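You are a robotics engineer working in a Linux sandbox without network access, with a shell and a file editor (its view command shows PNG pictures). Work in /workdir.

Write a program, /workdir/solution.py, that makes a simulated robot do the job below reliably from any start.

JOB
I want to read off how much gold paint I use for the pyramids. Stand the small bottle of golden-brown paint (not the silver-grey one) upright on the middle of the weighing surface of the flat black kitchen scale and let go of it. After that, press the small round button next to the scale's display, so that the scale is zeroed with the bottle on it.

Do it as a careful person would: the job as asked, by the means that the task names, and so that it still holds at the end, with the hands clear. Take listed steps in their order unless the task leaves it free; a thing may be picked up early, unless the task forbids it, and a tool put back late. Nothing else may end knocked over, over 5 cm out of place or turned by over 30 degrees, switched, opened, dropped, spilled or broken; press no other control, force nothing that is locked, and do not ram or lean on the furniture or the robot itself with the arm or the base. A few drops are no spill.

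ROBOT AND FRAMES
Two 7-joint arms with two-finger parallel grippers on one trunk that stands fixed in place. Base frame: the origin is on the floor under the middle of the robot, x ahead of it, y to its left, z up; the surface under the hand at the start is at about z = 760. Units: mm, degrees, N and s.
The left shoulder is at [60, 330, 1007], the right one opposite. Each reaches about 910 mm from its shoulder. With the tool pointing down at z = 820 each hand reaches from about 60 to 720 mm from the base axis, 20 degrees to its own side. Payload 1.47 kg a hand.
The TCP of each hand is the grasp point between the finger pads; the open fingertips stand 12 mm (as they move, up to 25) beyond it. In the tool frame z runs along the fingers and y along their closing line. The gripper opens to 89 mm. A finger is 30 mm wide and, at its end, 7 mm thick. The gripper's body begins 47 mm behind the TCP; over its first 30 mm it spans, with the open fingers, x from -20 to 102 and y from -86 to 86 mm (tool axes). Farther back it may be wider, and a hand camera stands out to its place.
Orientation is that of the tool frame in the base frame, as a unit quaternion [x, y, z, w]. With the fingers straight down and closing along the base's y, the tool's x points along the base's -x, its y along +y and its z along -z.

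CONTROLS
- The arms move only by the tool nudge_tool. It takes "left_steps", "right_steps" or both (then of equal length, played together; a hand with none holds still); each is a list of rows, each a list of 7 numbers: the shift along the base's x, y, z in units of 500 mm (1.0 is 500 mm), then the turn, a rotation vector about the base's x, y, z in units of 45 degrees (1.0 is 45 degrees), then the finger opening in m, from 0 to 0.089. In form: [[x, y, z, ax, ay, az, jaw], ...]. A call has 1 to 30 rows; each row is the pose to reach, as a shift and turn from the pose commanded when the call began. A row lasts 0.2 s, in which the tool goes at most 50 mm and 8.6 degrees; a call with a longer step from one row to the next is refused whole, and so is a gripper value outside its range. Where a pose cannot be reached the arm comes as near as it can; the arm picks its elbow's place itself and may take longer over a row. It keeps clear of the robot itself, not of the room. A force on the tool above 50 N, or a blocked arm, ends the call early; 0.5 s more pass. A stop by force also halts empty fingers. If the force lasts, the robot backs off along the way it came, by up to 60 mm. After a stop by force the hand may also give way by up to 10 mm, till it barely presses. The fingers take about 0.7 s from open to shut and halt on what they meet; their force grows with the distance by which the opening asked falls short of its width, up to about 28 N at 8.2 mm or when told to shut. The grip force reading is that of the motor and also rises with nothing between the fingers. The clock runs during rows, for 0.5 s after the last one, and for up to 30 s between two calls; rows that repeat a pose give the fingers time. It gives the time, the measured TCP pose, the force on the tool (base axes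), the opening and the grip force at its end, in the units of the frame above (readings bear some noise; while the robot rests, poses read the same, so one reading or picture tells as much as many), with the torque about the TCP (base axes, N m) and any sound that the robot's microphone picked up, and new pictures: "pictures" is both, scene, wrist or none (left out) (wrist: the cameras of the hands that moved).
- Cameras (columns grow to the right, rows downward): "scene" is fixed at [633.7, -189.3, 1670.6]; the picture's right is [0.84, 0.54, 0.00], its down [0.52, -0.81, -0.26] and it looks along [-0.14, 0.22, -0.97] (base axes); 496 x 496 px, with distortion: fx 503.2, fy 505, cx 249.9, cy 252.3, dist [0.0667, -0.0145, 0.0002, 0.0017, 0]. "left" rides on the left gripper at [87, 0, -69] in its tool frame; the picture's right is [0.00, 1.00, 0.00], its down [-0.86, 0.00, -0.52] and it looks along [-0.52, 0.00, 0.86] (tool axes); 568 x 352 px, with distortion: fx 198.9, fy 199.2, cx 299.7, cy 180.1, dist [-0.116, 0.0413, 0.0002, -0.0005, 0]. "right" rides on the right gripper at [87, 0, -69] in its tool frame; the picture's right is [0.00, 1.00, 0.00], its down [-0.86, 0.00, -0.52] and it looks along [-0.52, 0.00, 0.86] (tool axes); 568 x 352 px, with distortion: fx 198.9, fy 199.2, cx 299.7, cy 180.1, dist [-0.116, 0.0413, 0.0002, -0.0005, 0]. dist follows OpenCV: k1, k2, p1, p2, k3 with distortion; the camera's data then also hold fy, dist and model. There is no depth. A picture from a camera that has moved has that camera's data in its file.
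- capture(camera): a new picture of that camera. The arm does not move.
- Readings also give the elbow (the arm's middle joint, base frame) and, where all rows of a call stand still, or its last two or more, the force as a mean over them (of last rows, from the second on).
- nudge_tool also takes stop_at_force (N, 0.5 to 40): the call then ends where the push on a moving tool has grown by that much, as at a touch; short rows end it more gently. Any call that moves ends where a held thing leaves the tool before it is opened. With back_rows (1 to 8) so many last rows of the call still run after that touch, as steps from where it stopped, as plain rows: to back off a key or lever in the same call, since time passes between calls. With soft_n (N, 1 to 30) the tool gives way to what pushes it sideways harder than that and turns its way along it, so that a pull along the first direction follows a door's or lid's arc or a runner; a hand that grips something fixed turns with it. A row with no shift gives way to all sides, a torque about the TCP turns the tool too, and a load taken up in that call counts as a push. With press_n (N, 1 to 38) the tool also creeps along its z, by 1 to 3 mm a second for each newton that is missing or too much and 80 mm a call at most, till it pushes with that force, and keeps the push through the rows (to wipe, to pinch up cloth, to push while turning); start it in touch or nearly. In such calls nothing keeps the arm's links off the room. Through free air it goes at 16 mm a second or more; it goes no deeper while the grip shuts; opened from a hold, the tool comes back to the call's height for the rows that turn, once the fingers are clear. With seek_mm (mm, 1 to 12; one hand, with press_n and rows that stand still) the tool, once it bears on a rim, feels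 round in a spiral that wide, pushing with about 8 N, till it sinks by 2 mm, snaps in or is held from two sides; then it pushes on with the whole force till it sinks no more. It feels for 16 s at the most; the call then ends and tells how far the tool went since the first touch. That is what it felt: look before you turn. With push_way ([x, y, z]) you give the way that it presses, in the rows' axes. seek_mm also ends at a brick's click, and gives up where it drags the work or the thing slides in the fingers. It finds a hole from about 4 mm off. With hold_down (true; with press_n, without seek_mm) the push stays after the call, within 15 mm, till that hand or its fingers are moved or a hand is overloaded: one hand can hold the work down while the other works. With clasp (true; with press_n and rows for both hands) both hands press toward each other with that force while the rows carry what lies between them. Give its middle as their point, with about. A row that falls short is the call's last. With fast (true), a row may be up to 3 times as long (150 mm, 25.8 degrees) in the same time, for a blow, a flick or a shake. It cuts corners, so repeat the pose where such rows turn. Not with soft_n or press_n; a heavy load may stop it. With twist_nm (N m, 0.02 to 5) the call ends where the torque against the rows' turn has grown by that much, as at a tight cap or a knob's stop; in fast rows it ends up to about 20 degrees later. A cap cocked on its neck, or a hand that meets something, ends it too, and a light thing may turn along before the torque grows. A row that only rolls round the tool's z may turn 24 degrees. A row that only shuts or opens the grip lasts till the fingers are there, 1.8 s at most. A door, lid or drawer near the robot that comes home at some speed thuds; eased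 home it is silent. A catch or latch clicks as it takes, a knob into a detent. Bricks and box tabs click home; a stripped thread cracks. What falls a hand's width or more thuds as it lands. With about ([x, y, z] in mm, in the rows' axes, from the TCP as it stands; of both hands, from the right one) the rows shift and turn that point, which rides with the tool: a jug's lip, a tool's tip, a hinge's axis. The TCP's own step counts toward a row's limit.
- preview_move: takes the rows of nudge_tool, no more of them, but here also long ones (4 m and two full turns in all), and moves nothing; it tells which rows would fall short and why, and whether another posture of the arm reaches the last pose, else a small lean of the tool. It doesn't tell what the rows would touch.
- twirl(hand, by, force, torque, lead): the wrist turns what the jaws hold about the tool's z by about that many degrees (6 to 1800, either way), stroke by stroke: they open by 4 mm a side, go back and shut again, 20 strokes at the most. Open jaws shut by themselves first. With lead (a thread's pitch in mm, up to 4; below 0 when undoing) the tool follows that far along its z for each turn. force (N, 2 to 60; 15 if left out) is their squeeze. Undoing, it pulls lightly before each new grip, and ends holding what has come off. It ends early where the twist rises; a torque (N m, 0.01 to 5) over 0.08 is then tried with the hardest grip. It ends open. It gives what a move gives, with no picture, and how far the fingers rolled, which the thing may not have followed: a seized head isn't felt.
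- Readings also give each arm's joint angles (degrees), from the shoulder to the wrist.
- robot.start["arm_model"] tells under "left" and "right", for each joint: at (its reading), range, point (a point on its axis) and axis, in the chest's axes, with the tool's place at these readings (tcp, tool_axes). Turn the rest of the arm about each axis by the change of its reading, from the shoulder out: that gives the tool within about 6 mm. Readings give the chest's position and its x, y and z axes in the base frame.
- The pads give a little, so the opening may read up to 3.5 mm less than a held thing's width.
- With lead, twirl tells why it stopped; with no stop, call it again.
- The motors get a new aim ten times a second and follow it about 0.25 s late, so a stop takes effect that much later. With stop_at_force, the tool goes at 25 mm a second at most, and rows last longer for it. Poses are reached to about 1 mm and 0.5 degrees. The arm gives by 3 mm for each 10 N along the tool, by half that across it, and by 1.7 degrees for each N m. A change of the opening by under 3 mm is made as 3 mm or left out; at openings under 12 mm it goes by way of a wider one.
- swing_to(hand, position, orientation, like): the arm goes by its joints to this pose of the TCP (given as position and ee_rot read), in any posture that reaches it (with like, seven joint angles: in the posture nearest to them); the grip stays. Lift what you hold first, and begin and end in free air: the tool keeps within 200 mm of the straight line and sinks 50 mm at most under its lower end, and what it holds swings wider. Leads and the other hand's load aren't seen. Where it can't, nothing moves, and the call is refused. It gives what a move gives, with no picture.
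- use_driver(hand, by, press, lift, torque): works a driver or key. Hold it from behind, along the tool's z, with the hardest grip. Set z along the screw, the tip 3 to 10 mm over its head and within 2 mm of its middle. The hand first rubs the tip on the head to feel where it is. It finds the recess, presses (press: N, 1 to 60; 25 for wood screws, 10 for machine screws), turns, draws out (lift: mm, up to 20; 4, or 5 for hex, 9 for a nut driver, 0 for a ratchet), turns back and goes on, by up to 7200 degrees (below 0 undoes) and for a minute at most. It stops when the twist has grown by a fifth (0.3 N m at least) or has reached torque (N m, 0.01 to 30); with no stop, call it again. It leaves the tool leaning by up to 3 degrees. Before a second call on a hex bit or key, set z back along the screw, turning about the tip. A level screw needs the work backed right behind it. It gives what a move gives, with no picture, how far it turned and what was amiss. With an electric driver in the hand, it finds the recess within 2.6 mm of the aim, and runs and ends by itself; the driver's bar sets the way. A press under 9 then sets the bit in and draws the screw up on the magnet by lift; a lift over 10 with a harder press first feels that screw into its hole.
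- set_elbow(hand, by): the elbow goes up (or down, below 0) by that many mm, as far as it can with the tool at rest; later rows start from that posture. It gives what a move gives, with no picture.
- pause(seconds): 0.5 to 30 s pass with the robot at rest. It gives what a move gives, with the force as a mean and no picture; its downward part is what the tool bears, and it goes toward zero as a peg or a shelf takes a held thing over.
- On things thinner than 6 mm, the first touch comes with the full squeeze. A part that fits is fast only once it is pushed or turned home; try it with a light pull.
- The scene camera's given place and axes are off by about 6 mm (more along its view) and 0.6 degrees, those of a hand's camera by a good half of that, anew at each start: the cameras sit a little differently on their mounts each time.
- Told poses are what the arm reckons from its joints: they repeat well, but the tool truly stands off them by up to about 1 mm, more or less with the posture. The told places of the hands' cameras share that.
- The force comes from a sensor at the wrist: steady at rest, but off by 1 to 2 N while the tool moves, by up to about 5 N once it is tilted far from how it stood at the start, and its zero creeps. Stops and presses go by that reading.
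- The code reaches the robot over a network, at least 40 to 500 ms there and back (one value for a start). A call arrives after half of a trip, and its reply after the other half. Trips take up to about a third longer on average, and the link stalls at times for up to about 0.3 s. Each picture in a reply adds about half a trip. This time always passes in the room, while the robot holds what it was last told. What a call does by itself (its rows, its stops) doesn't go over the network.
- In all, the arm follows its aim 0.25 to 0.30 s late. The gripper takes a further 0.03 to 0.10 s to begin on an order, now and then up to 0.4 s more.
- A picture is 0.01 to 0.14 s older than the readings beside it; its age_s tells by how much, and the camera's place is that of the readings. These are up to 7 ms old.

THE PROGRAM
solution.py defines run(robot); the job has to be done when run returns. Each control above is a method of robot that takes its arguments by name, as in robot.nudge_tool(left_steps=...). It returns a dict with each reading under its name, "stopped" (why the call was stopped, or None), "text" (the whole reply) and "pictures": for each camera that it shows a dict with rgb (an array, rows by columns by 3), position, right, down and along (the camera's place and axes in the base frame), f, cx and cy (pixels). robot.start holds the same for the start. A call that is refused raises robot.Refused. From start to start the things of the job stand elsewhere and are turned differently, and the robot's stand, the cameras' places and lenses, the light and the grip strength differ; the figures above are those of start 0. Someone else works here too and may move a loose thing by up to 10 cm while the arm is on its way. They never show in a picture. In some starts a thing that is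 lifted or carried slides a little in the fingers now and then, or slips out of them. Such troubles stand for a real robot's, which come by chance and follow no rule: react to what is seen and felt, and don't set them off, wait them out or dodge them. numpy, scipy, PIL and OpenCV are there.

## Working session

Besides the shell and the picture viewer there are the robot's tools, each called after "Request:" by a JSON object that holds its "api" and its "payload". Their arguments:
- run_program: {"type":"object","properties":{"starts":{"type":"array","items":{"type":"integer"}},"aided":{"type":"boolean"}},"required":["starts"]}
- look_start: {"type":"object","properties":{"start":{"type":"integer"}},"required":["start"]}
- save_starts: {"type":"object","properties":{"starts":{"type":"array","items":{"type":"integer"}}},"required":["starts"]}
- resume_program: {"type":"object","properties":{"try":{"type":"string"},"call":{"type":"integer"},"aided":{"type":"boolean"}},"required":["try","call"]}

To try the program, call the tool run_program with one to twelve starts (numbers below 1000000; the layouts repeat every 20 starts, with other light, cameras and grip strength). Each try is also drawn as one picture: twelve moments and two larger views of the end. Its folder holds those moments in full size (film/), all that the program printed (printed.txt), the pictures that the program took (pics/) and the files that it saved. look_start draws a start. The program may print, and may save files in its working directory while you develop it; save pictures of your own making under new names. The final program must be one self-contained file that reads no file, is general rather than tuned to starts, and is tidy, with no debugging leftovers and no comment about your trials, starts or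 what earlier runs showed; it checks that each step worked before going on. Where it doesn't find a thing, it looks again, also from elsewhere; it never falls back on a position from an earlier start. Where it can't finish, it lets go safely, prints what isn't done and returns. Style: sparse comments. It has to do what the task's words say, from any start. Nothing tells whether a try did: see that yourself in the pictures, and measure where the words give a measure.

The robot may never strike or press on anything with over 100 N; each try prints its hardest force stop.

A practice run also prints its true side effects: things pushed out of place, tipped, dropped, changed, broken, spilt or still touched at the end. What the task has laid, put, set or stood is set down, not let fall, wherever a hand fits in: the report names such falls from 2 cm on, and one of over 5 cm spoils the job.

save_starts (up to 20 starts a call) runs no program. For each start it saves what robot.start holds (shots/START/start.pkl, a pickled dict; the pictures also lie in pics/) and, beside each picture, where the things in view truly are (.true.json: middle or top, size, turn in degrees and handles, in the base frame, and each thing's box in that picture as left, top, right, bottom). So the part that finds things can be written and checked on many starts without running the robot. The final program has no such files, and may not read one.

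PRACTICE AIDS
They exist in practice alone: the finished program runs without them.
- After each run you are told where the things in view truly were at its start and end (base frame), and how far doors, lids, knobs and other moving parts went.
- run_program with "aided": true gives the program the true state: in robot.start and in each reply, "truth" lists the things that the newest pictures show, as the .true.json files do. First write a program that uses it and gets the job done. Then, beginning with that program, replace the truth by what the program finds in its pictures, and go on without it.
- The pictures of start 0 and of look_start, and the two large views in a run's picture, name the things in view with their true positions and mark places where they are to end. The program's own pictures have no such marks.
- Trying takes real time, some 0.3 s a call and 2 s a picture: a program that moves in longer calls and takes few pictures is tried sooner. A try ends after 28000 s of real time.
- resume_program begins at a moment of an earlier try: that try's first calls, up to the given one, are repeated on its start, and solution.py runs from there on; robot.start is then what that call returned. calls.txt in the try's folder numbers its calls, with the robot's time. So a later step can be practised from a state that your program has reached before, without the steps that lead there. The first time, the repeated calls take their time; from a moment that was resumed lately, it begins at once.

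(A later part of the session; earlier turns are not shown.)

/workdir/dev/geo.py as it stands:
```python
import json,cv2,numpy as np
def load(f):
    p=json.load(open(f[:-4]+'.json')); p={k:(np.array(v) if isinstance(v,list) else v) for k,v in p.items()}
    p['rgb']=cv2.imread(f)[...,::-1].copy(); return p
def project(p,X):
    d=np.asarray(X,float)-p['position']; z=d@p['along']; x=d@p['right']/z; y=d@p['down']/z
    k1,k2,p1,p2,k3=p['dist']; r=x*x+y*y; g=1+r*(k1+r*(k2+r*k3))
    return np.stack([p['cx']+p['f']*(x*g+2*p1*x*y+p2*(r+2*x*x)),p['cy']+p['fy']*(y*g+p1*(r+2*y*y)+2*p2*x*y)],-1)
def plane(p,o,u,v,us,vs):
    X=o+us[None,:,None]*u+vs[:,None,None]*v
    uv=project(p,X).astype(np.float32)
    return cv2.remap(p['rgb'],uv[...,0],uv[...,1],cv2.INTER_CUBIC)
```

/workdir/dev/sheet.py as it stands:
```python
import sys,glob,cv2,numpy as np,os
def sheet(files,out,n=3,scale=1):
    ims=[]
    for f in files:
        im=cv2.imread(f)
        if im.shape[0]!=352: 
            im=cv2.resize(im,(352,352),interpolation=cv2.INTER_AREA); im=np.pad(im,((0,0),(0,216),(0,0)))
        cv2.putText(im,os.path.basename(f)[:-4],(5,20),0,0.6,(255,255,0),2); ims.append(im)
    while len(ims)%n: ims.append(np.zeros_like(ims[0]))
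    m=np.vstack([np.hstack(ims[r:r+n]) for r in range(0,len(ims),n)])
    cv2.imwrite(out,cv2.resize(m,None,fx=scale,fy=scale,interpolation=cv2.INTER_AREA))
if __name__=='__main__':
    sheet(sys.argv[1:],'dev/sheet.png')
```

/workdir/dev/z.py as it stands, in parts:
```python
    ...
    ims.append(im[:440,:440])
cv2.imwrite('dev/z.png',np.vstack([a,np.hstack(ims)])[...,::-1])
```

```bash
cd /workdir; cat > dev/data.py <<'E'
import pickle,glob,json,numpy as np
def items(pat='runs/003_*',shots=True):
    """yields (tag, cam, pic, truth, reply)"""
    if shots:
        for d in sorted(glob.glob('shots/*'),key=lambda s:int(s.split('/')[1])):
            st=pickle.load(open(d+'/start.pkl','rb')); T={}
            for c in st['pictures']:
                for t in json.load(open(f'{d}/pics/000_{c}.true.json'))['things']: T[t['name']]=t
            for c,p in st['pictures'].items(): yield d,c,p,T,st
    for f in sorted(glob.glob(pat+'/rec.pkl')):
        T={};last=None
        for r in pickle.load(open(f,'rb')):
            T={**T,**r['truth']}
            if 'left_position' in r['reply']: last=r['reply']
            if r['n']==0: continue
            for c,p in (r['reply'].get('pictures') or {}).items(): yield f.split('/')[1]+':%d'%r['n'],c,p,T,last
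E
cat > dev/col.py <<'E'
import sys; sys.path.insert(0,'dev')
from geo import *; from data import items
import collections
ring=lambda r,h,c: np.c_[c[0]+r*np.cos(np.arange(24)*np.pi/12),c[1]+r*np.sin(np.arange(24)*np.pi/12),np.full(24,c[2]+h)]
def mask(p,pts):
    m=np.zeros(p['rgb'].shape[:2],np.uint8); cv2.fillConvexPoly(m,cv2.convexHull(project(p,pts).round().astype(np.int32)),1); return m>0
S=collections.defaultdict(list)
for tag,c,p,T,r in items(shots=False):
    n=int(tag.split(':')[1])
    if c=='scene' or n not in (4,6,7,18): continue
    b=np.array(T['gold paint bottle']['centre'])-[0,0,47]
    if np.linalg.norm(p['position']-b)<150: continue
    sh=mask(p,np.vstack([ring(27,50,b),ring(22,65,b)])); cap=mask(p,np.vstack([ring(22,78,b),ring(22,102,b)])); capi=mask(p,np.vstack([ring(14,84,b),ring(14,97,b)]))
    lab=mask(p,np.vstack([ring(26,5,b),ring(26,40,b)]))&~mask(p,np.vstack([ring(33,42,b),ring(33,65,b)]))
    I=cv2.GaussianBlur(p['rgb'],(0,0),.7)
    S['shoulder'].append(I[sh&~cap]); S['cap'].append(I[capi]); S['label'].append(I[lab])
    if n==6:
        S['around'].append(I[mask(p,ring(60,0,b))&~mask(p,np.vstack([ring(38,0,b),ring(38,60,b),ring(24,104,b)]))])
    if n==4:
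        g=np.array(T['kitchen scale']['centre'])*[1,1,0]+[419,231,760]
        S['silver'].append(I[mask(p,np.vstack([ring(20,55,g),ring(20,60,g)]))])
        g=np.array(T['kitchen scale']['centre'])*[1,1,0]+[150,-290,800]
        S['pyr'].append(I[mask(p,ring(30,0,g))])
for k,v in S.items():
    a=np.vstack(v).astype(np.float32); h=cv2.cvtColor(a[None]/255,cv2.COLOR_RGB2HSV)[0]; h[:,0]=(h[:,0]+180)%360-180
    q=[2,10,30,50,70,90,98]
    print(k,len(a),'H',np.percentile(h[:,0],q).round(),'S',np.percentile(h[:,1],q).round(2),'V',np.percentile(h[:,2]*255,q).round())
import glob
from sheet import sheet
sheet([sorted(glob.glob(f'runs/003_start{s}/pics/*_{h}.png'))[k] for s,h,k in [(1,'left',1),(2,'left',1),(7,'left',1),(17,'right',1),(19,'right',1),(12,'left',1),(17,'left',3),(2,'right',3),(7,'left',4)]],'dev/sheet.png')
E
python3 dev/col.py
```

```text
shoulder 31311 H [16. 19. 22. 24. 26. 28. 31.] S [0.4  0.57 0.65 0.7  0.74 0.81 0.92] V [ 44.  57.  70.  81.  94. 121. 151.]
cap 46540 H [-30.   0.   6.  20.  30.  45.  60.] S [0.03 0.06 0.09 0.14 0.2  0.52 0.7 ] V [15. 20. 24. 26. 29. 34. 46.]
label 6552 H [ 7. 14. 18. 20. 21. 25. 28.] S [0.35 0.64 0.74 0.79 0.82 0.87 0.92] V [ 67.  89. 105. 119. 136. 158. 185.]
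silver 2669 H [-20.   0.   4.   6.   8.  13.  22.] S [0.02 0.05 0.09 0.16 0.31 0.77 0.84] V [ 78.  90. 111. 129. 154. 214. 244.]
pyr 6724 H [26. 27. 29. 30. 32. 34. 36.] S [0.2  0.22 0.26 0.28 0.31 0.35 0.38] V [129. 144. 162. 176. 190. 206. 213.]
around 24022 H [5. 6. 6. 7. 7. 8. 9.] S [0.68 0.73 0.8  0.82 0.84 0.86 0.88] V [ 87. 111. 146. 164. 178. 200. 232.]
```

View /workdir/dev/sheet.png

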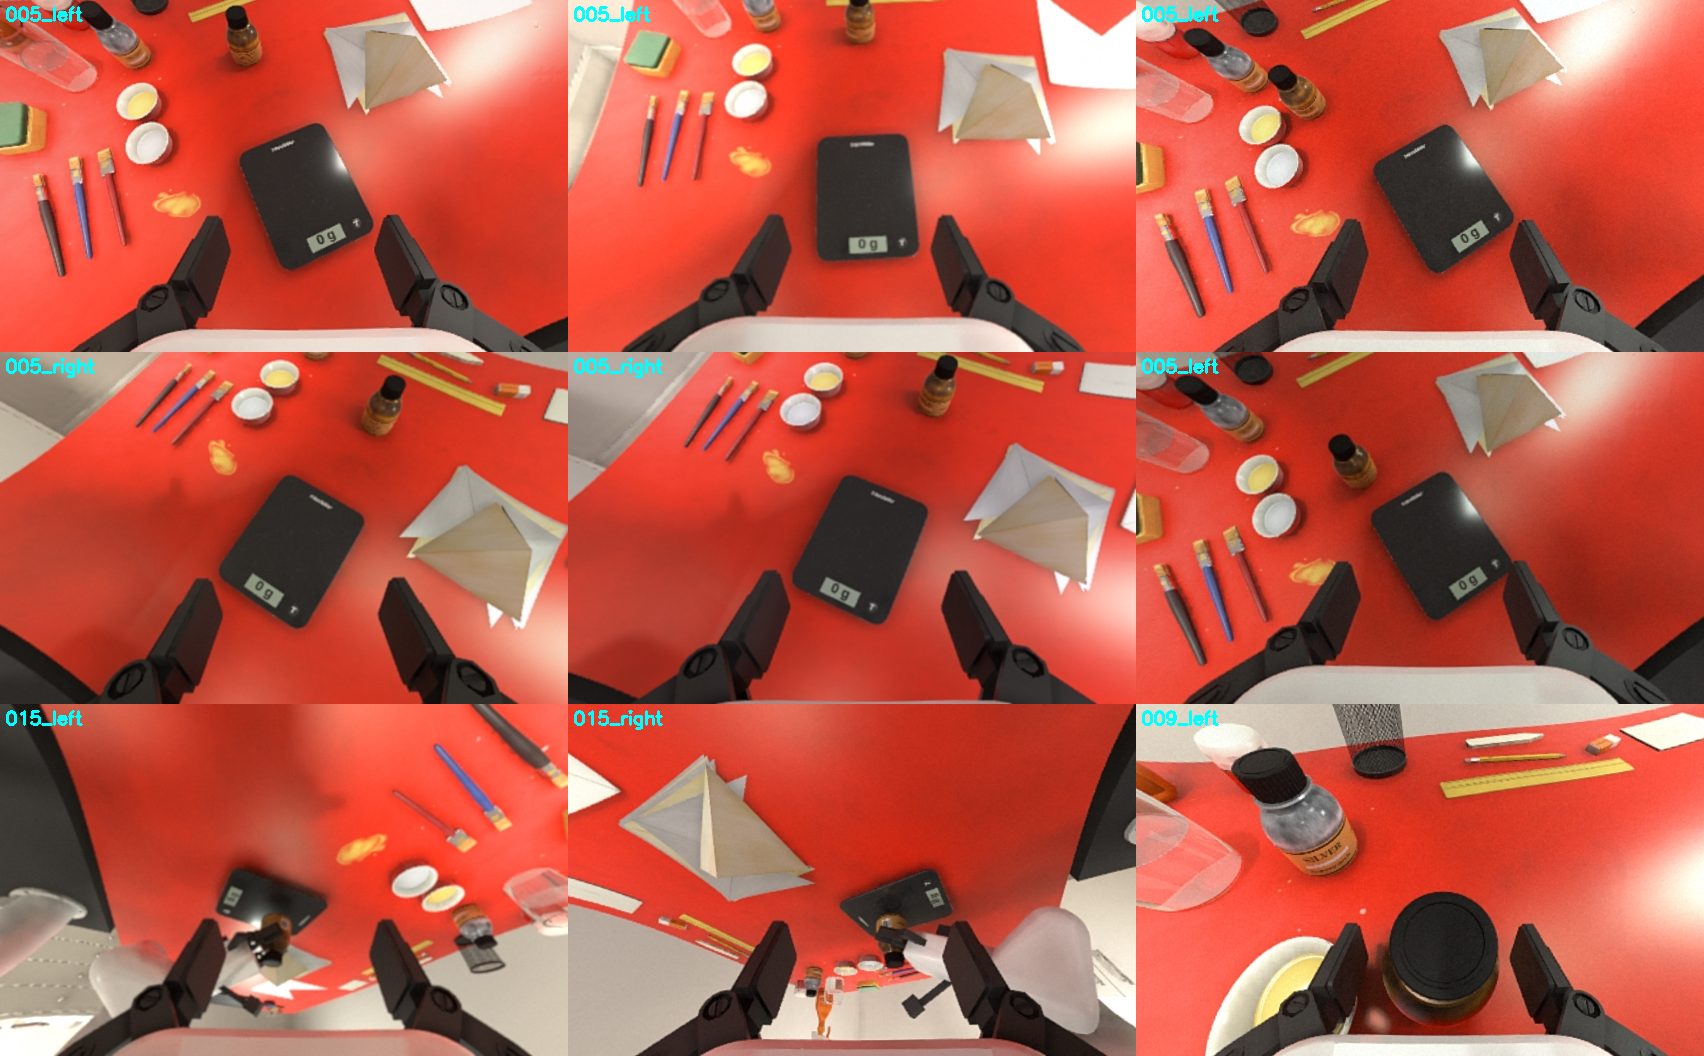

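```bash
cd /workdir; cat > dev/part_see.py <<'E'
"""Stand the gold paint bottle on the middle of the kitchen scale, then zero the scale."""
from collections import namedtuple
from itertools import product

import cv2
import numpy as np
from scipy.ndimage import map_coordinates
from scipy.spatial.transform import Rotation

UP = np.array([0.0, 0.0, 1.0])
TABLE = 760.0

# The scale in its own frame: x from the display toward the far end, y to the left.
SCALE_HALF = np.array([110.0, 85.0])
SCALE_CORNER = 20.0
SCALE_TOP = TABLE + 18.0
PAN = (18.0, 0.0)
BUTTON = (-86.0, -55.0)
BUTTON_TOP = SCALE_TOP + 3.0
DISPLAY = (-86.0, 0.0)
DISPLAY_HALF = np.array([13.0, 31.0])

# The bottle's outline as (radius, height), from the middle of its foot to that of its cap.
PROFILE = np.array([(0, 0), (30, 0), (32, 3), (32, 52), (30, 61), (25.5, 69), (18.5, 78),
                    (18.5, 99), (0, 99)], float)
BODY_WIDTH = 64.0
LABEL_TOP = 42.0
CAP_BOTTOM = 79.0
MIDDLE = 45.0

Bottle = namedtuple("Bottle", "middle axis")


def unit(v):
    return v / np.linalg.norm(v, axis=-1, keepdims=True)


def ramp(x, zero, one):
    return np.clip((x - zero) / (one - zero), 0.0, 1.0)


def grid(*axes):
    return np.array(list(product(*axes)), float)


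def at_height(xy, z):
    xy = np.asarray(xy, float)
    return np.concatenate([xy, np.broadcast_to(z, xy.shape[:-1])[..., None]], axis=-1)


def tilt_of(axis):
    return np.degrees(np.arccos(np.clip(axis[2], -1.0, 1.0)))


class View:
    """A picture with its camera and soft maps of the colours that matter."""

    def __init__(self, picture):
        self.camera = picture
        self.eye = np.asarray(picture["position"], float)
        self.axes = np.array([picture[k] for k in ("right", "down", "along")], float)
        rgb = cv2.GaussianBlur(np.asarray(picture["rgb"], np.float32), (0, 0), 0.6)
        hue, sat, val = cv2.split(cv2.cvtColor(rgb, cv2.COLOR_RGB2HSV))
        vivid = (sat > 0.55) & (val > 80)
        hue = (hue + 180) % 360 - 180
        hue -= np.median(hue[vivid]) if vivid.any() else 0.0
        self.grey = rgb.mean(axis=2)
        self.redness = rgb[..., 0] - rgb[..., 1]
        self.table = ramp(np.abs(hue), 9, 4) * ramp(sat * val, 25, 45)
        self.amber = ramp(hue, 4, 9) * ramp(hue, 36, 30) * ramp(sat, 0.32, 0.47) * ramp(val, 20, 32)
        self.black = ramp(val, 115, 80) * ramp(sat * val, 45, 28) * (1 - self.amber)
        self.pale = ramp(val, 70, 100) * ramp(self.redness, 25, 10)

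    def project(self, points):
        c = self.camera
        x, y, z = np.moveaxis((points - self.eye) @ self.axes.T, -1, 0)
        z = np.maximum(z, 1e-3)
        x, y = x / z, y / z
        k1, k2, p1, p2, k3 = c["dist"]
        r2 = x * x + y * y
        gain = 1 + r2 * (k1 + r2 * (k2 + r2 * k3))
        col = c["cx"] + c["f"] * (x * gain + 2 * p1 * x * y + p2 * (r2 + 2 * x * x))
        row = c["cy"] + c["fy"] * (y * gain + 2 * p2 * x * y + p1 * (r2 + 2 * y * y))
        return np.clip([row, col], -1e4, 1e4)

    def sample(self, image, points, outside=0.0):
        return map_coordinates(image, self.project(points), order=1, cval=outside)

    def from_above(self, image, z, cell):
        """The image laid flat on the level z, with the base xy of each cell."""
        xy = np.stack(np.meshgrid(np.arange(220, 1200, cell), np.arange(-750, 850, cell),
                                  indexing="ij"), axis=-1).astype(float)
        return self.sample(image, at_height(xy, z)), xy


class Scale:
    def __init__(self, centre, yaw):
        self.centre = np.asarray(centre, float)
        self.yaw = yaw
        c, s = np.cos(np.radians(yaw)), np.sin(np.radians(yaw))
        self.axes = np.array([[c, s], [-s, c]])

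    def point(self, local, z=SCALE_TOP):
        return at_height(self.centre + np.asarray(local) @ self.axes, z)

    def local(self, points):
        return (points[..., :2] - self.centre) @ self.axes.T

    def beyond(self, points):
        """How far the points lie outside the scale's outline; negative within it."""
        d = np.abs(self.local(points)) - (SCALE_HALF - SCALE_CORNER)
        return (np.linalg.norm(np.maximum(d, 0), axis=-1) + np.minimum(d.max(axis=-1), 0)
                - SCALE_CORNER)

    def ground(self, points):
        return np.where(self.beyond(points) < 0, SCALE_TOP, TABLE)

    def shift_from(self, other):
        marks = [PAN, BUTTON]
        return np.linalg.norm(self.point(marks) - other.point(marks), axis=1).max()


def scale_outline():
    inner = SCALE_HALF - SCALE_CORNER
    points, normals = [], []
    for side in (1, -1):
        for t in np.linspace(-1, 1, 24):
            points += [(side * SCALE_HALF[0], t * inner[1]), (t * inner[0], side * SCALE_HALF[1])]
            normals += [(side, 0), (0, side)]
    return np.array(points), np.array(normals, float)


def fit_scale_edges(view, scale):
    """Refine a rough pose on the edges against the table; None if too few of them show."""
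    points, normals = scale_outline()
    jacobian = np.c_[normals, (points[:, 0] * normals[:, 1] - points[:, 1] * normals[:, 0]) / 100]
    for span, slack in ((16, 5.0), (9, 2.5), (6, 1.5), (6, 1.5)):
        offsets = np.arange(-span, span + 0.1, 0.5)
        side_shows = (normals * (scale.local(view.eye) - points)).sum(axis=1) > 0
        level = np.where(side_shows, TABLE + 4, SCALE_TOP - 1)[:, None]
        lines = scale.point(points[:, None] + offsets[:, None] * normals[:, None], level)
        redness = view.sample(view.redness, lines, np.nan)
        step = np.nan_to_num(redness[:, 8:] - redness[:, :-8]) * (redness[:, :-8] < 60)
        found = offsets[4:-4][step.argmax(axis=1)]
        clear = step.max(axis=1) > 20
        change = np.zeros(3)
        for _ in range(8):
            weight = clear / (1 + ((found - jacobian @ change) / slack) ** 2)
            normal = jacobian.T @ (jacobian * weight[:, None]) + 0.1 * np.eye(3)
            change = np.linalg.solve(normal, jacobian.T @ (weight * found))
        scale = Scale(scale.point(change[:2])[:2], scale.yaw + np.degrees(change[2] / 100))
    good = jacobian[clear & (np.abs(found - jacobian @ change) < 2.5)]
    return scale if len(good) >= 24 and np.linalg.eigvalsh(good.T @ good)[0] > 2 else None


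def find_scale(view, last=None):
    """The scale in this view, or None. Given its last pose, its display may be hidden."""
    cell = 5.0
    body, xy = view.from_above(view.black - view.table, SCALE_TOP, cell)
    table, _ = view.from_above(view.table, SCALE_TOP, cell)
    pale, _ = view.from_above(view.pale, SCALE_TOP, cell)
    span = np.arange(-33, 34) * cell
    patch = np.stack(np.meshgrid(span, span, indexing="ij"), axis=-1)
    allowed = True if last is None else np.linalg.norm(xy - last.centre, axis=-1) < 160
    best = (-np.inf, None, None)
    for yaw in np.arange(-180, 180, 5) if last is None else last.yaw + np.arange(-60, 61, 5):
        model = Scale((0, 0), yaw)
        beyond = model.beyond(patch)
        display = (np.abs(model.local(patch) - DISPLAY) < DISPLAY_HALF).all(axis=-1)
        parts = [cv2.filter2D(image, -1, (mask / mask.sum()).astype(np.float32),
                              borderType=cv2.BORDER_CONSTANT)
                 for image, mask in ((body, (beyond < 0) & ~display),
                                     (table, (beyond > 2) & (beyond < 24)), (pale, display))]
        score = np.where(allowed, parts[0] + parts[1] + 0.3 * parts[2], -np.inf)
        i = np.unravel_index(score.argmax(), score.shape)
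        if score[i] > best[0]:
            best = (score[i], Scale(xy[i], yaw), [part[i] for part in parts])
    _, scale, (dark, framed, lit) = best
    find_scale.dbg = np.round([dark, framed, lit], 2)
    if dark < 0.35 or framed < 0.3 or (last is None and lit < 0.4):
        return None
    return fit_scale_edges(view, scale)


def bottle_surface(spacing):
    """Points spread evenly over the bottle, from its middle, with their normals and areas."""
    rows = []
    for (r0, h0), (r1, h1) in zip(PROFILE, PROFILE[1:]):
        length = np.hypot(r1 - r0, h1 - h0)
        rings = int(np.ceil(length / spacing))
        out, up = (h1 - h0) / length, (r0 - r1) / length
        for t in (np.arange(rings) + 0.5) / rings:
            r, h = r0 + t * (r1 - r0), h0 + t * (h1 - h0)
            count = int(np.ceil(2 * np.pi * r / spacing))
            for a in (np.arange(count) + len(rows) * 0.382 % 1) * 2 * np.pi / count:
                c, s = np.cos(a), np.sin(a)
                rows.append((r * c, r * s, h - MIDDLE, out * c, out * s, up,
                             2 * np.pi * r / count * length / rings))
    rows = np.array(rows)
    return rows[:, :3], rows[:, 3:6], rows[:, 6]


ROUGH_SURFACE = bottle_surface(13.0)
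FINE_SURFACE = bottle_surface(4.5)


def match_bottle(view, scale, poses, surface):
    """Rate poses (x, y, lean about x, lean about y) of a bottle that rests on table or scale."""
    local, normals, areas = surface
    frames = Rotation.from_rotvec(at_height(poses[:, 2:], 0.0), degrees=True).as_matrix()
    middles = at_height(poses[:, :2], 0.0)
    points = middles[:, None] + local @ frames.transpose(0, 2, 1)
    middles[:, 2] = (scale.ground(points) - points[..., 2]).max(axis=1)
    points[..., 2] += middles[:, 2:]

    sight = (view.eye - middles)[:, None] @ frames - local
    distance = np.linalg.norm(sight, axis=-1)
    weight = areas * np.maximum((sight * normals).sum(axis=-1), 0) / distance ** 3
    height = local[:, 2] + MIDDLE
    cap = height > CAP_BOTTOM - 1
    # The cap hides part of the shoulder; from below, the body hides the cap.
    for radius, level, hidden in ((18.5, 99, ~cap), (18.5, 88, ~cap), (32, 52, cap)):
        along = (level - height) / (sight[..., 2] + 1e-6)
        miss = np.linalg.norm(local[:, :2] + along[..., None] * sight[..., :2], axis=-1)
        weight *= np.where(hidden & (along > 0), ramp(miss, radius - 1.5, radius + 1.5), 1)

    pixels = view.project(points)
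    amber, black, table = (map_coordinates(image, pixels, order=1)
                           for image in (view.amber, view.black, view.table))
    agree = np.where(cap, 1.5 * black - 0.5 - 0.5 * amber, 1.5 * amber - 0.5) - 0.5 * table

    def share(values, part):
        return (weight * values * part).sum(axis=1) / ((weight * part).sum(axis=1) + 1e-12)

    shoulder = ~cap & (height > LABEL_TOP)
    shares = np.c_[share(amber, shoulder), share(black, cap), share(agree, True)]
    score = (weight * agree).sum(axis=1) * np.median(distance) ** 2
    return score, shares, middles, frames[:, :, 2]


def fit_bottle(view, scale, seed, leans):
    """The best pose round the seed, with its score and the shares of it that look right."""
    steps = np.arange(-24, 25, 8)
    poses = np.array([(*(seed + d), *lean) for d in grid(steps, steps) for lean in leans])
    pose = poses[match_bottle(view, scale, poses, ROUGH_SURFACE)[0].argmax()]
    turns = (-2, 0, 2) if len(leans) > 1 else (0,)
    moves = grid((-1, 0, 1), (-1, 0, 1), turns, turns)
    for size in (5, 4, 3, 2, 1.5, 1, 0.5):
        poses = pose + size * moves
        score, shares, middles, axes = match_bottle(view, scale, poses, FINE_SURFACE)
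        i = score.argmax()
        pose = poses[i]
    return Bottle(middles[i], axes[i]), score[i], shares[i]


def find_bottle(view, scale, near=None):
    """The golden-brown bottle in this view, standing or not; None if it doesn't show."""
    amber, xy = view.from_above(view.amber * ramp(view.grey, 170, 130), TABLE + 55, 4.0)
    amber = cv2.GaussianBlur(amber, (0, 0), 4.5)
    peaks = (amber == cv2.dilate(amber, np.ones((15, 15)))) & (amber > 0.25)
    if near is not None:
        peaks &= np.linalg.norm(xy - near[:2], axis=-1) < 170
    turns = np.radians(np.arange(0, 360, 24))
    leans = [(lean * np.cos(a), lean * np.sin(a)) for lean in (25, 90) for a in turns]
    found = []
    find_bottle.dbg = []
    for seed in xy[peaks][np.argsort(-amber[peaks])][:6]:
        bottle, score, shares = fit_bottle(view, scale, seed, [(0, 0)])
        dbg = [seed, round(score), shares.round(2)]
        if shares[2] < 0.85:
            other = fit_bottle(view, scale, seed, leans)
            dbg += [round(tilt_of(other[0].axis)), round(other[1]), other[2].round(2)]
            if tilt_of(other[0].axis) > 12 and other[1] > 1.1 * score:
                bottle, score, shares = other
        find_bottle.dbg.append(dbg)
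        if (shares > (0.55, 0.55, 0.5)).all():
            found.append((score, bottle))
    return max(found, key=lambda f: f[0])[1] if found else None
E
cat > dev/ev_scale.py <<'E'
import sys,time,collections; sys.path.insert(0,'dev')
from part_see import *; from data import items
G=collections.defaultdict(list)
t0=time.time();n=0
for tag,c,p,T,r in items():
    t=T['kitchen scale']; true=Scale(t['centre'][:2],t['yaw']+90)
    step=tag.split(':')[1] if ':' in tag else 'start'
    if step!='start' and (any(k in tag for k in ('t9:','t18:','t19:')) or step not in ('2','4','5','11','12','13','14','16','17','18','20')): continue
    v=View(p); s=find_scale(v,None if step in('start','2','4','5') else Scale(true.centre+[30,-40],10)); n+=1
    G[step,'scene' if c=='scene' else 'hand'].append((tag,None if s is None else np.r_[s.centre-true.centre,s.yaw-true.yaw],find_scale.dbg))
np.set_printoptions(precision=1,suppress=True)
for k,v in G.items():
    e=np.array([x[1] for x in v if x[1] is not None]); d=np.array([x[2] for x in v])
    print(k,len(e),'/',len(v),*(['mean',e.mean(0),'sd',e.std(0),'max',np.abs(e).max(0)] if len(e) else []),'dbg min',d.min(0).tolist())
print((time.time()-t0)/n)
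E
python3 dev/ev_scale.py
```

```text
('start', 'scene') 40 / 40 mean [-3.6 -1.4 -0. ] sd [9.2 6.3 0.4] max [25.9 14.9  1.1] dbg min [0.8500000238418579, 0.9599999785423279, 0.7200000286102295]
('start', 'hand') 80 / 80 mean [ 1.7 -1.   0.1] sd [4.7 4.7 0.6] max [11.5 12.4  3. ] dbg min [0.7699999809265137, 0.699999988079071, 0.6899999976158142]
('2', 'hand') 6 / 7 mean [ 0.3 -2.6  0.1] sd [3.5 3.  0.4] max [5.8 7.1 0.5] dbg min [0.7599999904632568, 0.8500000238418579, 0.6200000047683716]
('4', 'hand') 7 / 7 mean [ 2.8  0.7 -0.1] sd [3.8 2.8 0.3] max [7.7 5.6 0.4] dbg min [0.8999999761581421, 0.8999999761581421, 0.7300000190734863]
('5', 'scene') 7 / 7 mean [-0.2 -2.5 -0. ] sd [8.8 5.3 0.2] max [15.1  9.8  0.5] dbg min [0.7699999809265137, 0.6800000071525574, 0.6100000143051147]
('11', 'hand') 6 / 7 mean [ 0.2 -2.6  0. ] sd [3.6 3.  0.4] max [6.1 6.7 0.6] dbg min [0.75, 0.8600000143051147, 0.8100000023841858]
('12', 'scene') 7 / 7 mean [-0.7 -2.4 -0.1] sd [8.4 5.6 0.3] max [15.1  9.9  0.5] dbg min [0.5400000214576721, 0.7699999809265137, 0.5099999904632568]
('12', 'hand') 2 / 7 mean [-2.3 -0.8 -0.1] sd [0.  2.2 0.2] max [2.4 3.  0.3] dbg min [0.25, 0.5600000023841858, -0.0]
('13', 'hand') 6 / 7 mean [ 0.9  8.3 -0. ] sd [2.6 2.  0.3] max [ 5.6 11.2  0.4] dbg min [0.6499999761581421, 0.8299999833106995, 0.5600000023841858]
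('14', 'hand') 2 / 7 mean [-0.3 -1.5  0.1] sd [1.7 0.1 0.1] max [2.  1.6 0.2] dbg min [0.23999999463558197, 0.5400000214576721, 0.0]
('16', 'scene') 7 / 7 mean [-0.5 -2.5 -0. ] sd [8.5 5.4 0.3] max [15.   9.8  0.4] dbg min [0.7900000214576721, 0.7599999904632568, 0.5899999737739563]
('16', 'hand') 7 / 7 mean [2.9 0.2 0.1] sd [3.1 2.8 0.8] max [7.1 4.8 1.6] dbg min [0.6899999976158142, 0.5099999904632568, 0.6600000262260437]
('17', 'hand') 6 / 7 mean [ 0.8  8.3 -0. ] sd [2.7 2.  0.3] max [ 5.7 11.3  0.4] dbg min [0.6000000238418579, 0.8199999928474426, 0.7799999713897705]
('18', 'hand') 7 / 7 mean [ 2.6  0.5 -0. ] sd [3.7 2.7 0.2] max [7.6 4.8 0.4] dbg min [0.800000011920929, 0.8999999761581421, 0.5799999833106995]
('20', 'hand') 7 / 7 mean [ 2.  -3.9 -0.4] sd [3.2 4.2 0.3] max [ 7.8 10.2  0.7] dbg min [0.6600000262260437, 0.6899999976158142, 0.5600000023841858]
0.8624964223653784
```

```bash
cd /workdir; cat > dev/fing.py <<'E'
import sys; sys.path.insert(0,'dev')
from part_see import *; from data import items
ims=[]
k=0
for tag,c,p,T,r in items(shots=False):
    step=tag.split(':')[1]
    if step=='4' and k<2:
        k+=1
        v=View(p); P=np.array(r[c+'_position']); R=Rotation.from_quat(r[c+'_ee_rot']).as_matrix(); w=r[c+'_width']
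        im=cv2.resize(np.clip(p['rgb'][200:320,150:450]*1.8,0,255).astype(np.uint8),None,fx=3,fy=3,interpolation=cv2.INTER_CUBIC)
        for s in (1,-1):
            pts=np.array([(15,w/2+7,-20),(15,w/2+7,12),(15,w/2,12),(-15,w/2,12),(-15,w/2,-20)])*[1,s,1]
            uv=v.project(P+pts@R.T)[::-1].T
            cv2.polylines(im,[((uv-[150,200]+.5)*3*16).astype(np.int32)],False,(0,255,0),1,cv2.LINE_AA,4)
        ims.append(im)
a=np.hstack(ims); ims=[]
for tag,c,p,T,r in items(shots=False):
    step=tag.split(':')[1]
    if step=='13' and not any(k in tag for k in ('t9:','t18:','t19:')):
        t=T['kitchen scale']; true=Scale(t['centre'][:2],t['yaw']+90); v=View(p); s=find_scale(v,true)
        o=v.project(true.point((0,0)))[::-1].astype(int)-[75,50]
        im=cv2.resize(np.clip(p['rgb'][o[1]:o[1]+100,o[0]:o[0]+150]*1.3,0,255).astype(np.uint8),None,fx=4,fy=4,interpolation=cv2.INTER_CUBIC)
        if s:
          for z in (778,764):
            for q in v.project(s.point(scale_outline()[0],z))[::-1].T: cv2.circle(im,tuple(((q-o+.5)*4).astype(int)),1,(0,255,0) if z==778 else (0,255,255),-1)
        cv2.putText(im,tag,(5,20),0,.6,(255,255,255),2)
        if s is None or len(ims)<2: ims.append(im)
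cv2.imwrite('dev/z.png',np.vstack([a,np.hstack((ims+ims)[:3])])[...,::-1])
E
python3 dev/fing.py
```

```text
(no output)
```

View /workdir/dev/z.png

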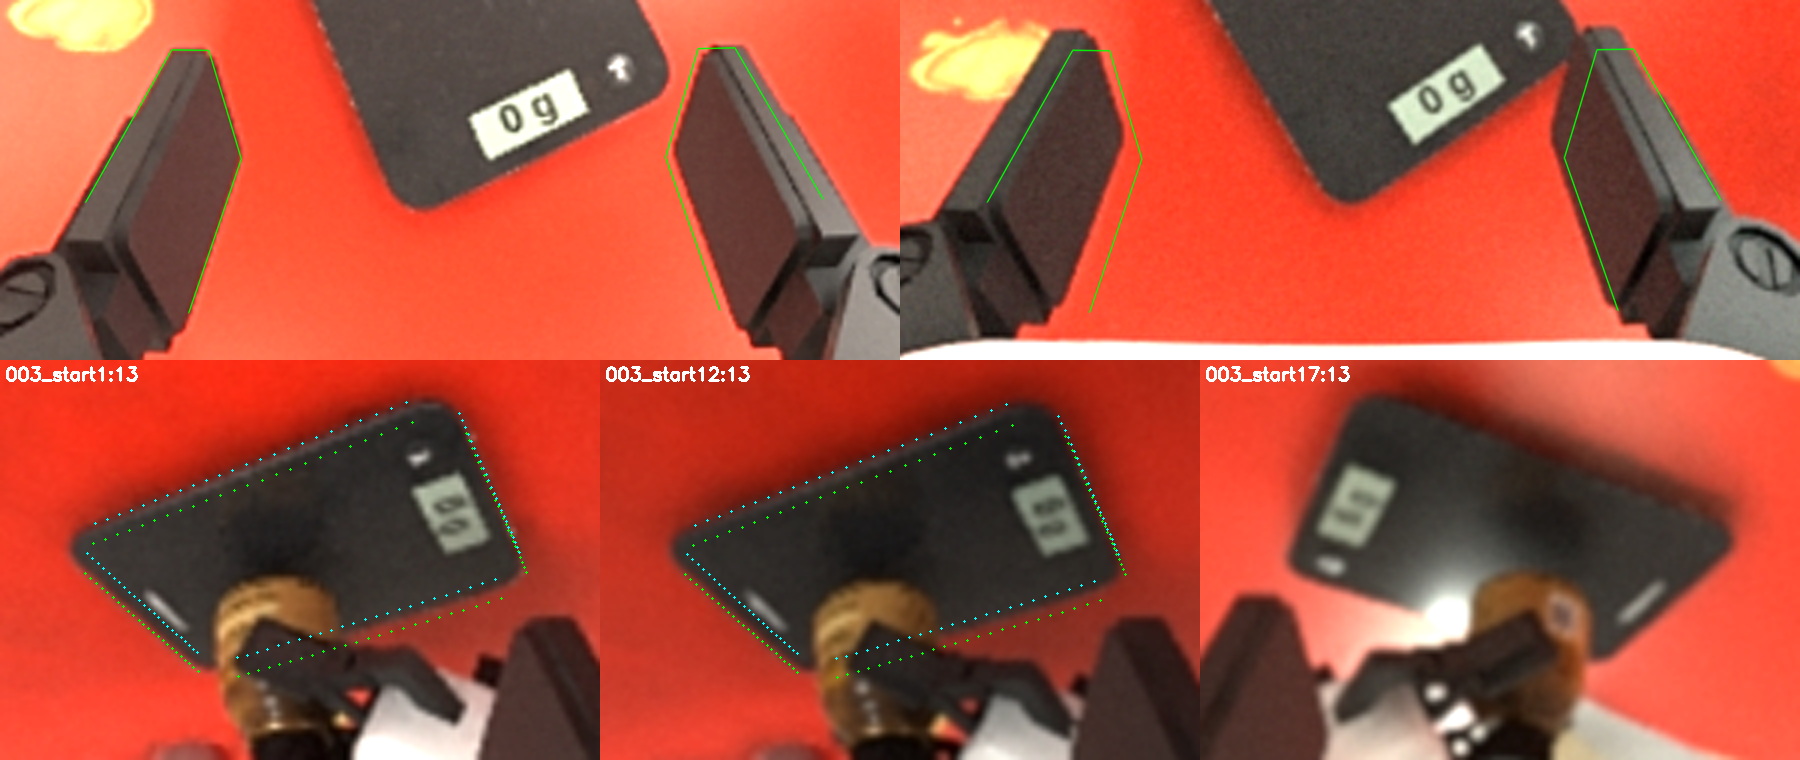

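```bash
cd /workdir; python3 - <<'E'
import re
s=open('dev/part_see.py').read()
s=s.replace('''    def __init__(self, picture):
        self.camera = picture
        self.eye = np.asarray(picture["position"], float)
        self.axes = np.array([picture[k] for k in ("right", "down", "along")], float)
''','''    def __init__(self, picture, offset):
        self.camera = picture
        self.axes = np.array([picture[k] for k in ("right", "down", "along")], float)
        self.eye = picture["position"] + offset @ self.axes
''')
s=s.replace('''        self.redness = rgb[..., 0] - rgb[..., 1]
''','''        self.red = rgb[..., 0]
        self.redness = rgb[..., 0] - rgb[..., 1]
''')
s=s.replace('''        return self.sample(image, at_height(xy, z)), xy

''','''        return self.sample(image, at_height(xy, z)), xy

    def edges(self, image, points, normals, span):
        """How far along its normal the image rises most near each point, and if it clearly does."""
        pixel = np.linalg.norm(points - self.eye, axis=1).mean() / self.camera["f"]
        half = int(np.ceil(max(1.0, 1.7 * pixel) / 0.25))
        count = int(span / 0.25) + half
        offsets = 0.25 * np.arange(-count, count + 1)
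        lines = self.sample(image, points[:, None] + offsets[:, None] * normals[:, None], np.nan)
        inside, outside = lines[:, :-2 * half], lines[:, 2 * half:]
        rise = np.nan_to_num(outside - inside) * (inside < 0.6 * outside)
        return offsets[half:-half][rise.argmax(axis=1)], rise.max(axis=1) > 25


def solve_shift(jacobian, found, clear, slack):
    """Robust least squares: the change that explains the offsets, and the rows that agree."""
    change = np.zeros(jacobian.shape[1])
    for soft in slack * np.array([4, 3, 2, 1.5, 1, 1, 1, 1]):
        weight = clear / (1 + ((found - jacobian @ change) / soft) ** 2) ** 2
        normal = jacobian.T @ (jacobian * weight[:, None]) + 0.05 * np.eye(len(change))
        change = np.linalg.solve(normal, jacobian.T @ (weight * found))
    return change, jacobian[clear & (np.abs(found - jacobian @ change) < slack)]


def camera_offset(picture, position, rotation, width):
    """A hand camera's true place against its told one, from its open fingers; None if unclear."""
    view = View(picture, np.zeros(3))
    points, normals = [], []
    for side in (1, -1):
        corners = position + (FINGER_OUTLINE + (0, width / 2, 0)) * (1, side, 1) @ rotation.T
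        for a, b in zip(corners, corners[1:]):
            for t in np.linspace(0.25, 0.75, 8):
                points.append(a + t * (b - a))
                normals.append(side * unit(np.cross(b - a, a - view.eye)))
    points, normals = np.array(points), np.array(normals)
    shift = np.zeros(3)
    for span, slack in ((8, 2.5), (4, 1.0), (2, 0.7)):
        found, clear = view.edges(view.red, points + shift, normals, span)
        change, good = solve_shift(normals, found, clear, slack)
        shift += change
    camera_offset.dbg = len(good), np.linalg.eigvalsh(good.T @ good)[0], found - normals @ change, clear
    return view.axes @ -shift if len(good) >= 0.7 * len(points) else None

''')
a=s.index('def fit_scale_edges'); b=s.index('def find_scale')
s=s[:a]+'''def fit_scale_edges(view, scale):
    """Refine a rough pose on the edges against the table; None if too few of them show."""
    points, normals = scale_outline()
    jacobian = np.c_[normals, (points[:, 0] * normals[:, 1] - points[:, 1] * normals[:, 0]) / 100]
    for span, slack in ((14, 5.0), (7, 3.0), (5, 2.5)):
        side_shows = (normals * (scale.local(view.eye) - points)).sum(axis=1) > 0
        rim = scale.point(points, np.where(side_shows, SCALE_TOP - RIM, SCALE_TOP - RIM0))
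        found, clear = view.edges(view.redness, rim, at_height(normals @ scale.axes, 0.0), span)
        change, good = solve_shift(jacobian, found, clear, slack)
        scale = Scale(scale.point(change[:2])[:2], scale.yaw + np.degrees(change[2] / 100))
    fit_scale_edges.dbg = len(good), np.linalg.eigvalsh(good.T @ good)[0], found - jacobian @ change, clear, side_shows
    return scale if len(good) >= 24 and np.linalg.eigvalsh(good.T @ good)[0] > 1.5 else None


'''+s[b:]
s=s.replace('''Bottle = namedtuple''','''# The corners of an open finger that its hand's camera sees, in tool axes from the pad's middle.
FINGER_OUTLINE = np.array([(15, 7, -20), (15, 7, 12), (15, 0, 12), (-15, 0, 12), (-15, 0, -20)], float)
RIM, RIM0 = 7, 1

Bottle = namedtuple''')
open('dev/part_see.py','w').write(s)
E
cat > dev/ev_cal.py <<'E'
import sys,time,collections; sys.path.insert(0,'dev')
from part_see import *; from data import items
np.set_printoptions(precision=1,suppress=True,linewidth=200)
O=[];Rs=[];E=[];per=collections.defaultdict(list);bad=0
for tag,c,p,T,r in items():
    if c=='scene' or r[c+'_width']<88: continue
    step=tag.split(':')[1] if ':' in tag else 'start'
    if step not in('start','2','4','6','18'): continue
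    o=camera_offset(p,np.array(r[c+'_position']),Rotation.from_quat(r[c+'_ee_rot']).as_matrix(),r[c+'_width'])
    d=camera_offset.dbg
    if o is None: bad+=1; print('none',tag,c,d[:2]); continue
    key=(tag.split(':')[0].split('start')[-1].split('/')[-1],c); per[key].append(o)
    if step=='start': O.append(o)
    Rs.append(np.where(d[3],d[2],np.nan))
print('mean',np.mean(O,0),'sd',np.std(O,0))
print(np.nanmedian(Rs,0).reshape(8,8).mean(1))
print('repeat',np.array([np.ptp(v,axis=0) for v in per.values() if len(v)>1]).max(0))
E
python3 dev/ev_cal.py
```

```text
none shots/0 right (8, np.float64(-8.881907082374929e-16))
none shots/0 left (11, np.float64(0.32806382692393926))
none shots/1 right (11, np.float64(8.75926935151039e-16))
none shots/1 left (14, np.float64(0.41768045791385283))
none shots/2 right (7, np.float64(-2.2205840246407093e-16))
none shots/2 left (9, np.float64(0.3732342576643007))
none shots/3 right (0, np.float64(0.0))
none shots/3 left (9, np.float64(-1.1354103963447104e-15))
none shots/4 right (15, np.float64(0.45451117179217904))
none shots/4 left (7, np.float64(0.0))
none shots/5 right (5, np.float64(-4.939083447971888e-17))
none shots/5 left (14, np.float64(-1.1796119636642288e-15))
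none shots/6 right (15, np.float64(1.1102230246251565e-15))
none shots/6 left (2, np.float64(3.0117558317629706e-17))
none shots/7 right (6, np.float64(0.15323394712755023))
none shots/7 left (3, np.float64(0.0))
none shots/8 right (8, np.float64(3.812723250519856e-23))
none shots/8 left (14, np.float64(9.818534874028728e-16))
none shots/9 right (3, np.float64(0.1444845508655773))
none shots/9 left (9, np.float64(0.015968543398381607))
none shots/10 right (3, np.float64(-6.116658190055233e-17))
none shots/10 left (9, np.float64(1.1593432447652933e-16))
none shots/11 right (2, np.float64(-2.9832913433535417e-22))
none shots/11 left (13, np.float64(7.199102425303749e-16))
none shots/12 right (16, np.float64(-3.885780586188048e-16))
none shots/12 left (17, np.float64(0.036708455899170045))
none shots/13 right (4, np.float64(0.3725986432591652))
none shots/13 left (12, np.float64(4.206704429243757e-17))
none shots/14 right (8, np.float64(-1.3322676295501878e-15))
none shots/14 left (9, np.float64(0.25055393699620365))
none shots/15 right (4, np.float64(-6.025376705944959e-16))
none shots/15 left (16, np.float64(-6.488608569896396e-17))
none shots/16 right (16, np.float64(0.432628273043426))
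none shots/16 left (6, np.float64(0.6397868964895121))
none shots/17 right (9, np.float64(0.558712497171439))
none shots/17 left (12, np.float64(0.38329418827151757))
none shots/18 right (8, np.float64(-2.2204469443220296e-16))
none shots/18 left (13, np.float64(6.609296443471635e-16))
none shots/19 right (6, np.float64(0.0))
none shots/19 left (16, np.float64(1.5935650872925952e-16))
none shots/20 right (11, np.float64(0.3566827949134571))
none shots/20 left (15, np.float64(0.42435412885473656))
none shots/21 right (10, np.float64(-1.7389450881859225e-15))
none shots/21 left (4, np.float64(-5.082197731796284e-21))
none shots/22 right (8, np.float64(0.0))
none shots/22 left (7, np.float64(0.0))
none shots/23 right (4, np.float64(-2.0864497054640686e-21))
none shots/23 left (8, np.float64(-1.1102216911466101e-15))
none shots/24 right (1, np.float64(0.0))
none shots/24 left (11, np.float64(-4.382345181186409e-16))
none shots/25 right (2, np.float64(-1.6653700900024185e-16))
none shots/25 left (17, np.float64(0.4330057562246007))
none shots/26 right (13, np.float64(2.4980018054066022e-15))
none shots/26 left (16, np.float64(7.771561172376096e-16))
none shots/27 right (8, np.float64(0.0))
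none shots/27 left (15, np.float64(0.2961894176802972))
none shots/28 right (6, np.float64(-2.146111578729755e-16))
none shots/28 left (11, np.float64(9.072603779358701e-16))
none shots/29 right (6, np.float64(0.0))
none shots/29 left (16, np.float64(-5.977214977276802e-17))
none shots/30 right (9, np.float64(-3.6289809753575314e-16))
none shots/30 left (24, np.float64(2.196764929748956))
none shots/31 right (9, np.float64(-5.639139051702246e-16))
none shots/31 left (8, np.float64(-5.024773707325879e-19))
none shots/32 right (1, np.float64(0.0))
none shots/32 left (11, np.float64(0.38596584616191887))
none shots/33 right (9, np.float64(1.2406017239983275e-15))
none shots/33 left (13, np.float64(0.7988513827690953))
none shots/34 right (8, np.float64(-1.3322679857584247e-15))
none shots/34 left (6, np.float64(0.0))
none shots/35 right (13, np.float64(-2.418204525511669e-15))
none shots/35 left (22, np.float64(1.8476717559036808))
none shots/36 right (8, np.float64(6.999609225566417e-16))
none shots/36 left (8, np.float64(3.0617158402807358e-21))
none shots/37 right (15, np.float64(8.881784197001252e-16))
none shots/37 left (7, np.float64(0.1622296294936734))
none shots/38 right (13, np.float64(-1.6792123247455493e-15))
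none shots/38 left (16, np.float64(1.609823385706477e-15))
none shots/39 right (9, np.float64(-6.910276631086446e-16))
none shots/39 left (11, np.float64(5.108760636751697e-16))
none 003_start1:2 right (9, np.float64(1.246746723818304e-15))
none 003_start1:4 left (4, np.float64(-1.743032442840968e-16))
none 003_start1:6 left (0, np.float64(0.0))
none 003_start1:18 left (4, np.float64(-4.45117950520494e-16))
none 003_start12:2 right (0, np.float64(0.0))
none 003_start12:4 left (1, np.float64(-1.76532606788146e-17))
none 003_start12:6 left (1, np.float64(1.7293870165424788e-17))
none 003_start12:18 left (1, np.float64(-6.599213650134271e-17))
none 003_start16:2 right (10, np.float64(0.3598917533213595))
none 003_start16:4 left (5, np.float64(-1.7325233679963257e-17))
none 003_start16:6 left (8, np.float64(-8.581494076540658e-16))
none 003_start16:18 left (8, np.float64(9.157431879094953e-16))
none 003_start17:2 left (0, np.float64(0.0))
none 003_start17:4 right (11, np.float64(0.6363628095932481))
none 003_start17:6 right (0, np.float64(0.0))
none 003_start17:18 right (11, np.float64(0.391446307895748))
none 003_start18:2 left (9, np.float64(1.1516000808929487e-15))
none 003_start18:4 right (10, np.float64(0.001212799124603262))
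none 003_start18:6 right (2, np.float64(8.74094922332246e-18))
none 003_start18:18 right (7, np.float64(4.239284075035825e-17))
none 003_start19:2 left (10, np.float64(-3.725493841432242e-16))
none 003_start19:4 right (4, np.float64(0.0010833943856182484))
none 003_start19:6 right (1, np.float64(-9.952227407027513e-18))
none 003_start19:18 right (12, np.float64(1.1634413067975145))
none 003_start2:2 right (3, np.float64(-9.630612369624926e-17))
none 003_start2:4 left (2, np.float64(2.5518170313886814e-18))
none 003_start2:6 left (1, np.float64(-5.921539717686288e-18))
none 003_start2:18 left (2, np.float64(-5.713241765909956e-17))
none 003_start4:2 right (0, np.float64(0.0))
none 003_start4:4 left (2, np.float64(-1.1453895482378595e-16))
none 003_start4:6 left (3, np.float64(0.14438484972092544))
none 003_start4:18 left (1, np.float64(-7.039875968038837e-18))
none 003_start7:2 right (10, np.float64(0.27769200222125934))
none 003_start7:4 left (6, np.float64(1.3905629611360044e-16))
none 003_start7:6 left (0, np.float64(0.0))
none 003_start7:18 left (5, np.float64(-4.45318431386413e-17))
none 003_start9:2 right (10, np.float64(0.2811270843868654))
none 003_start9:4 left (1, np.float64(-3.027224593659138e-18))
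none 003_start9:6 left (3, np.float64(0.23632657326258996))
none 003_start9:18 left (8, np.float64(0.2845589310921098))
mean nan sd nan
numpy/_core/fromnumeric.py:3860: RuntimeWarning: Mean of empty slice.
  return _methods._mean(a, axis=axis, dtype=dtype,
numpy/_core/_methods.py:144: RuntimeWarning: invalid value encountered in scalar divide
  ret = ret.dtype.type(ret / rcount)
numpy/_core/_methods.py:222: RuntimeWarning: Degrees of freedom <= 0 for slice
  ret = _var(a, axis=axis, dtype=dtype, out=out, ddof=ddof,
numpy/_core/_methods.py:180: RuntimeWarning: invalid value encountered in divide
  arrmean = um.true_divide(arrmean, div, out=arrmean,
numpy/_core/_methods.py:214: RuntimeWarning: invalid value encountered in scalar divide
  ret = ret.dtype.type(ret / rcount)
numpy/lib/_nanfunctions_impl.py:1214: RuntimeWarning: Mean of empty slice
  return np.nanmean(a, axis, out=out, keepdims=keepdims)
Traceback (most recent call last):
  File "/workdir/dev/ev_cal.py", line 16, in <module>
    print(np.nanmedian(Rs,0).reshape(8,8).mean(1))
          ~~~~~~~~~~~~~~~~~~~~~~~~~~^^^^^
ValueError: cannot reshape array of size 1 into shape (8,8)
```

```bash
cd /workdir; sed -i 's/np.cross(b - a, a - view.eye)/np.cross(a - view.eye, b - a)/; s/inside < 0.6 \* outside/inside < 0.7 * outside/' dev/part_see.py; python3 dev/ev_cal.py 2>&1 | tail -14
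```

```text
none shots/15 left (43, np.float64(4.031425017601283))
none shots/16 left (43, np.float64(3.4154905834983276))
none shots/18 left (41, np.float64(3.4337684825817605))
none shots/21 left (40, np.float64(2.7868325563045557))
none shots/28 right (44, np.float64(3.1220547722732874))
none shots/29 right (42, np.float64(2.4038861837375087))
none shots/32 right (44, np.float64(3.5885277390990997))
none shots/36 left (42, np.float64(3.45137483992704))
none shots/37 left (43, np.float64(3.112967002318334))
none shots/38 left (43, np.float64(3.6614942132415162))
none 003_start16:6 left (43, np.float64(3.4492568975245))
mean [0.2 0.  1.3] sd [2.1 2.6 4. ]
[ 0.4 -0.2  0.2 -0.   0.4 -0.2  0.2 -0. ]
repeat [1.8 1.8 1.3]
```

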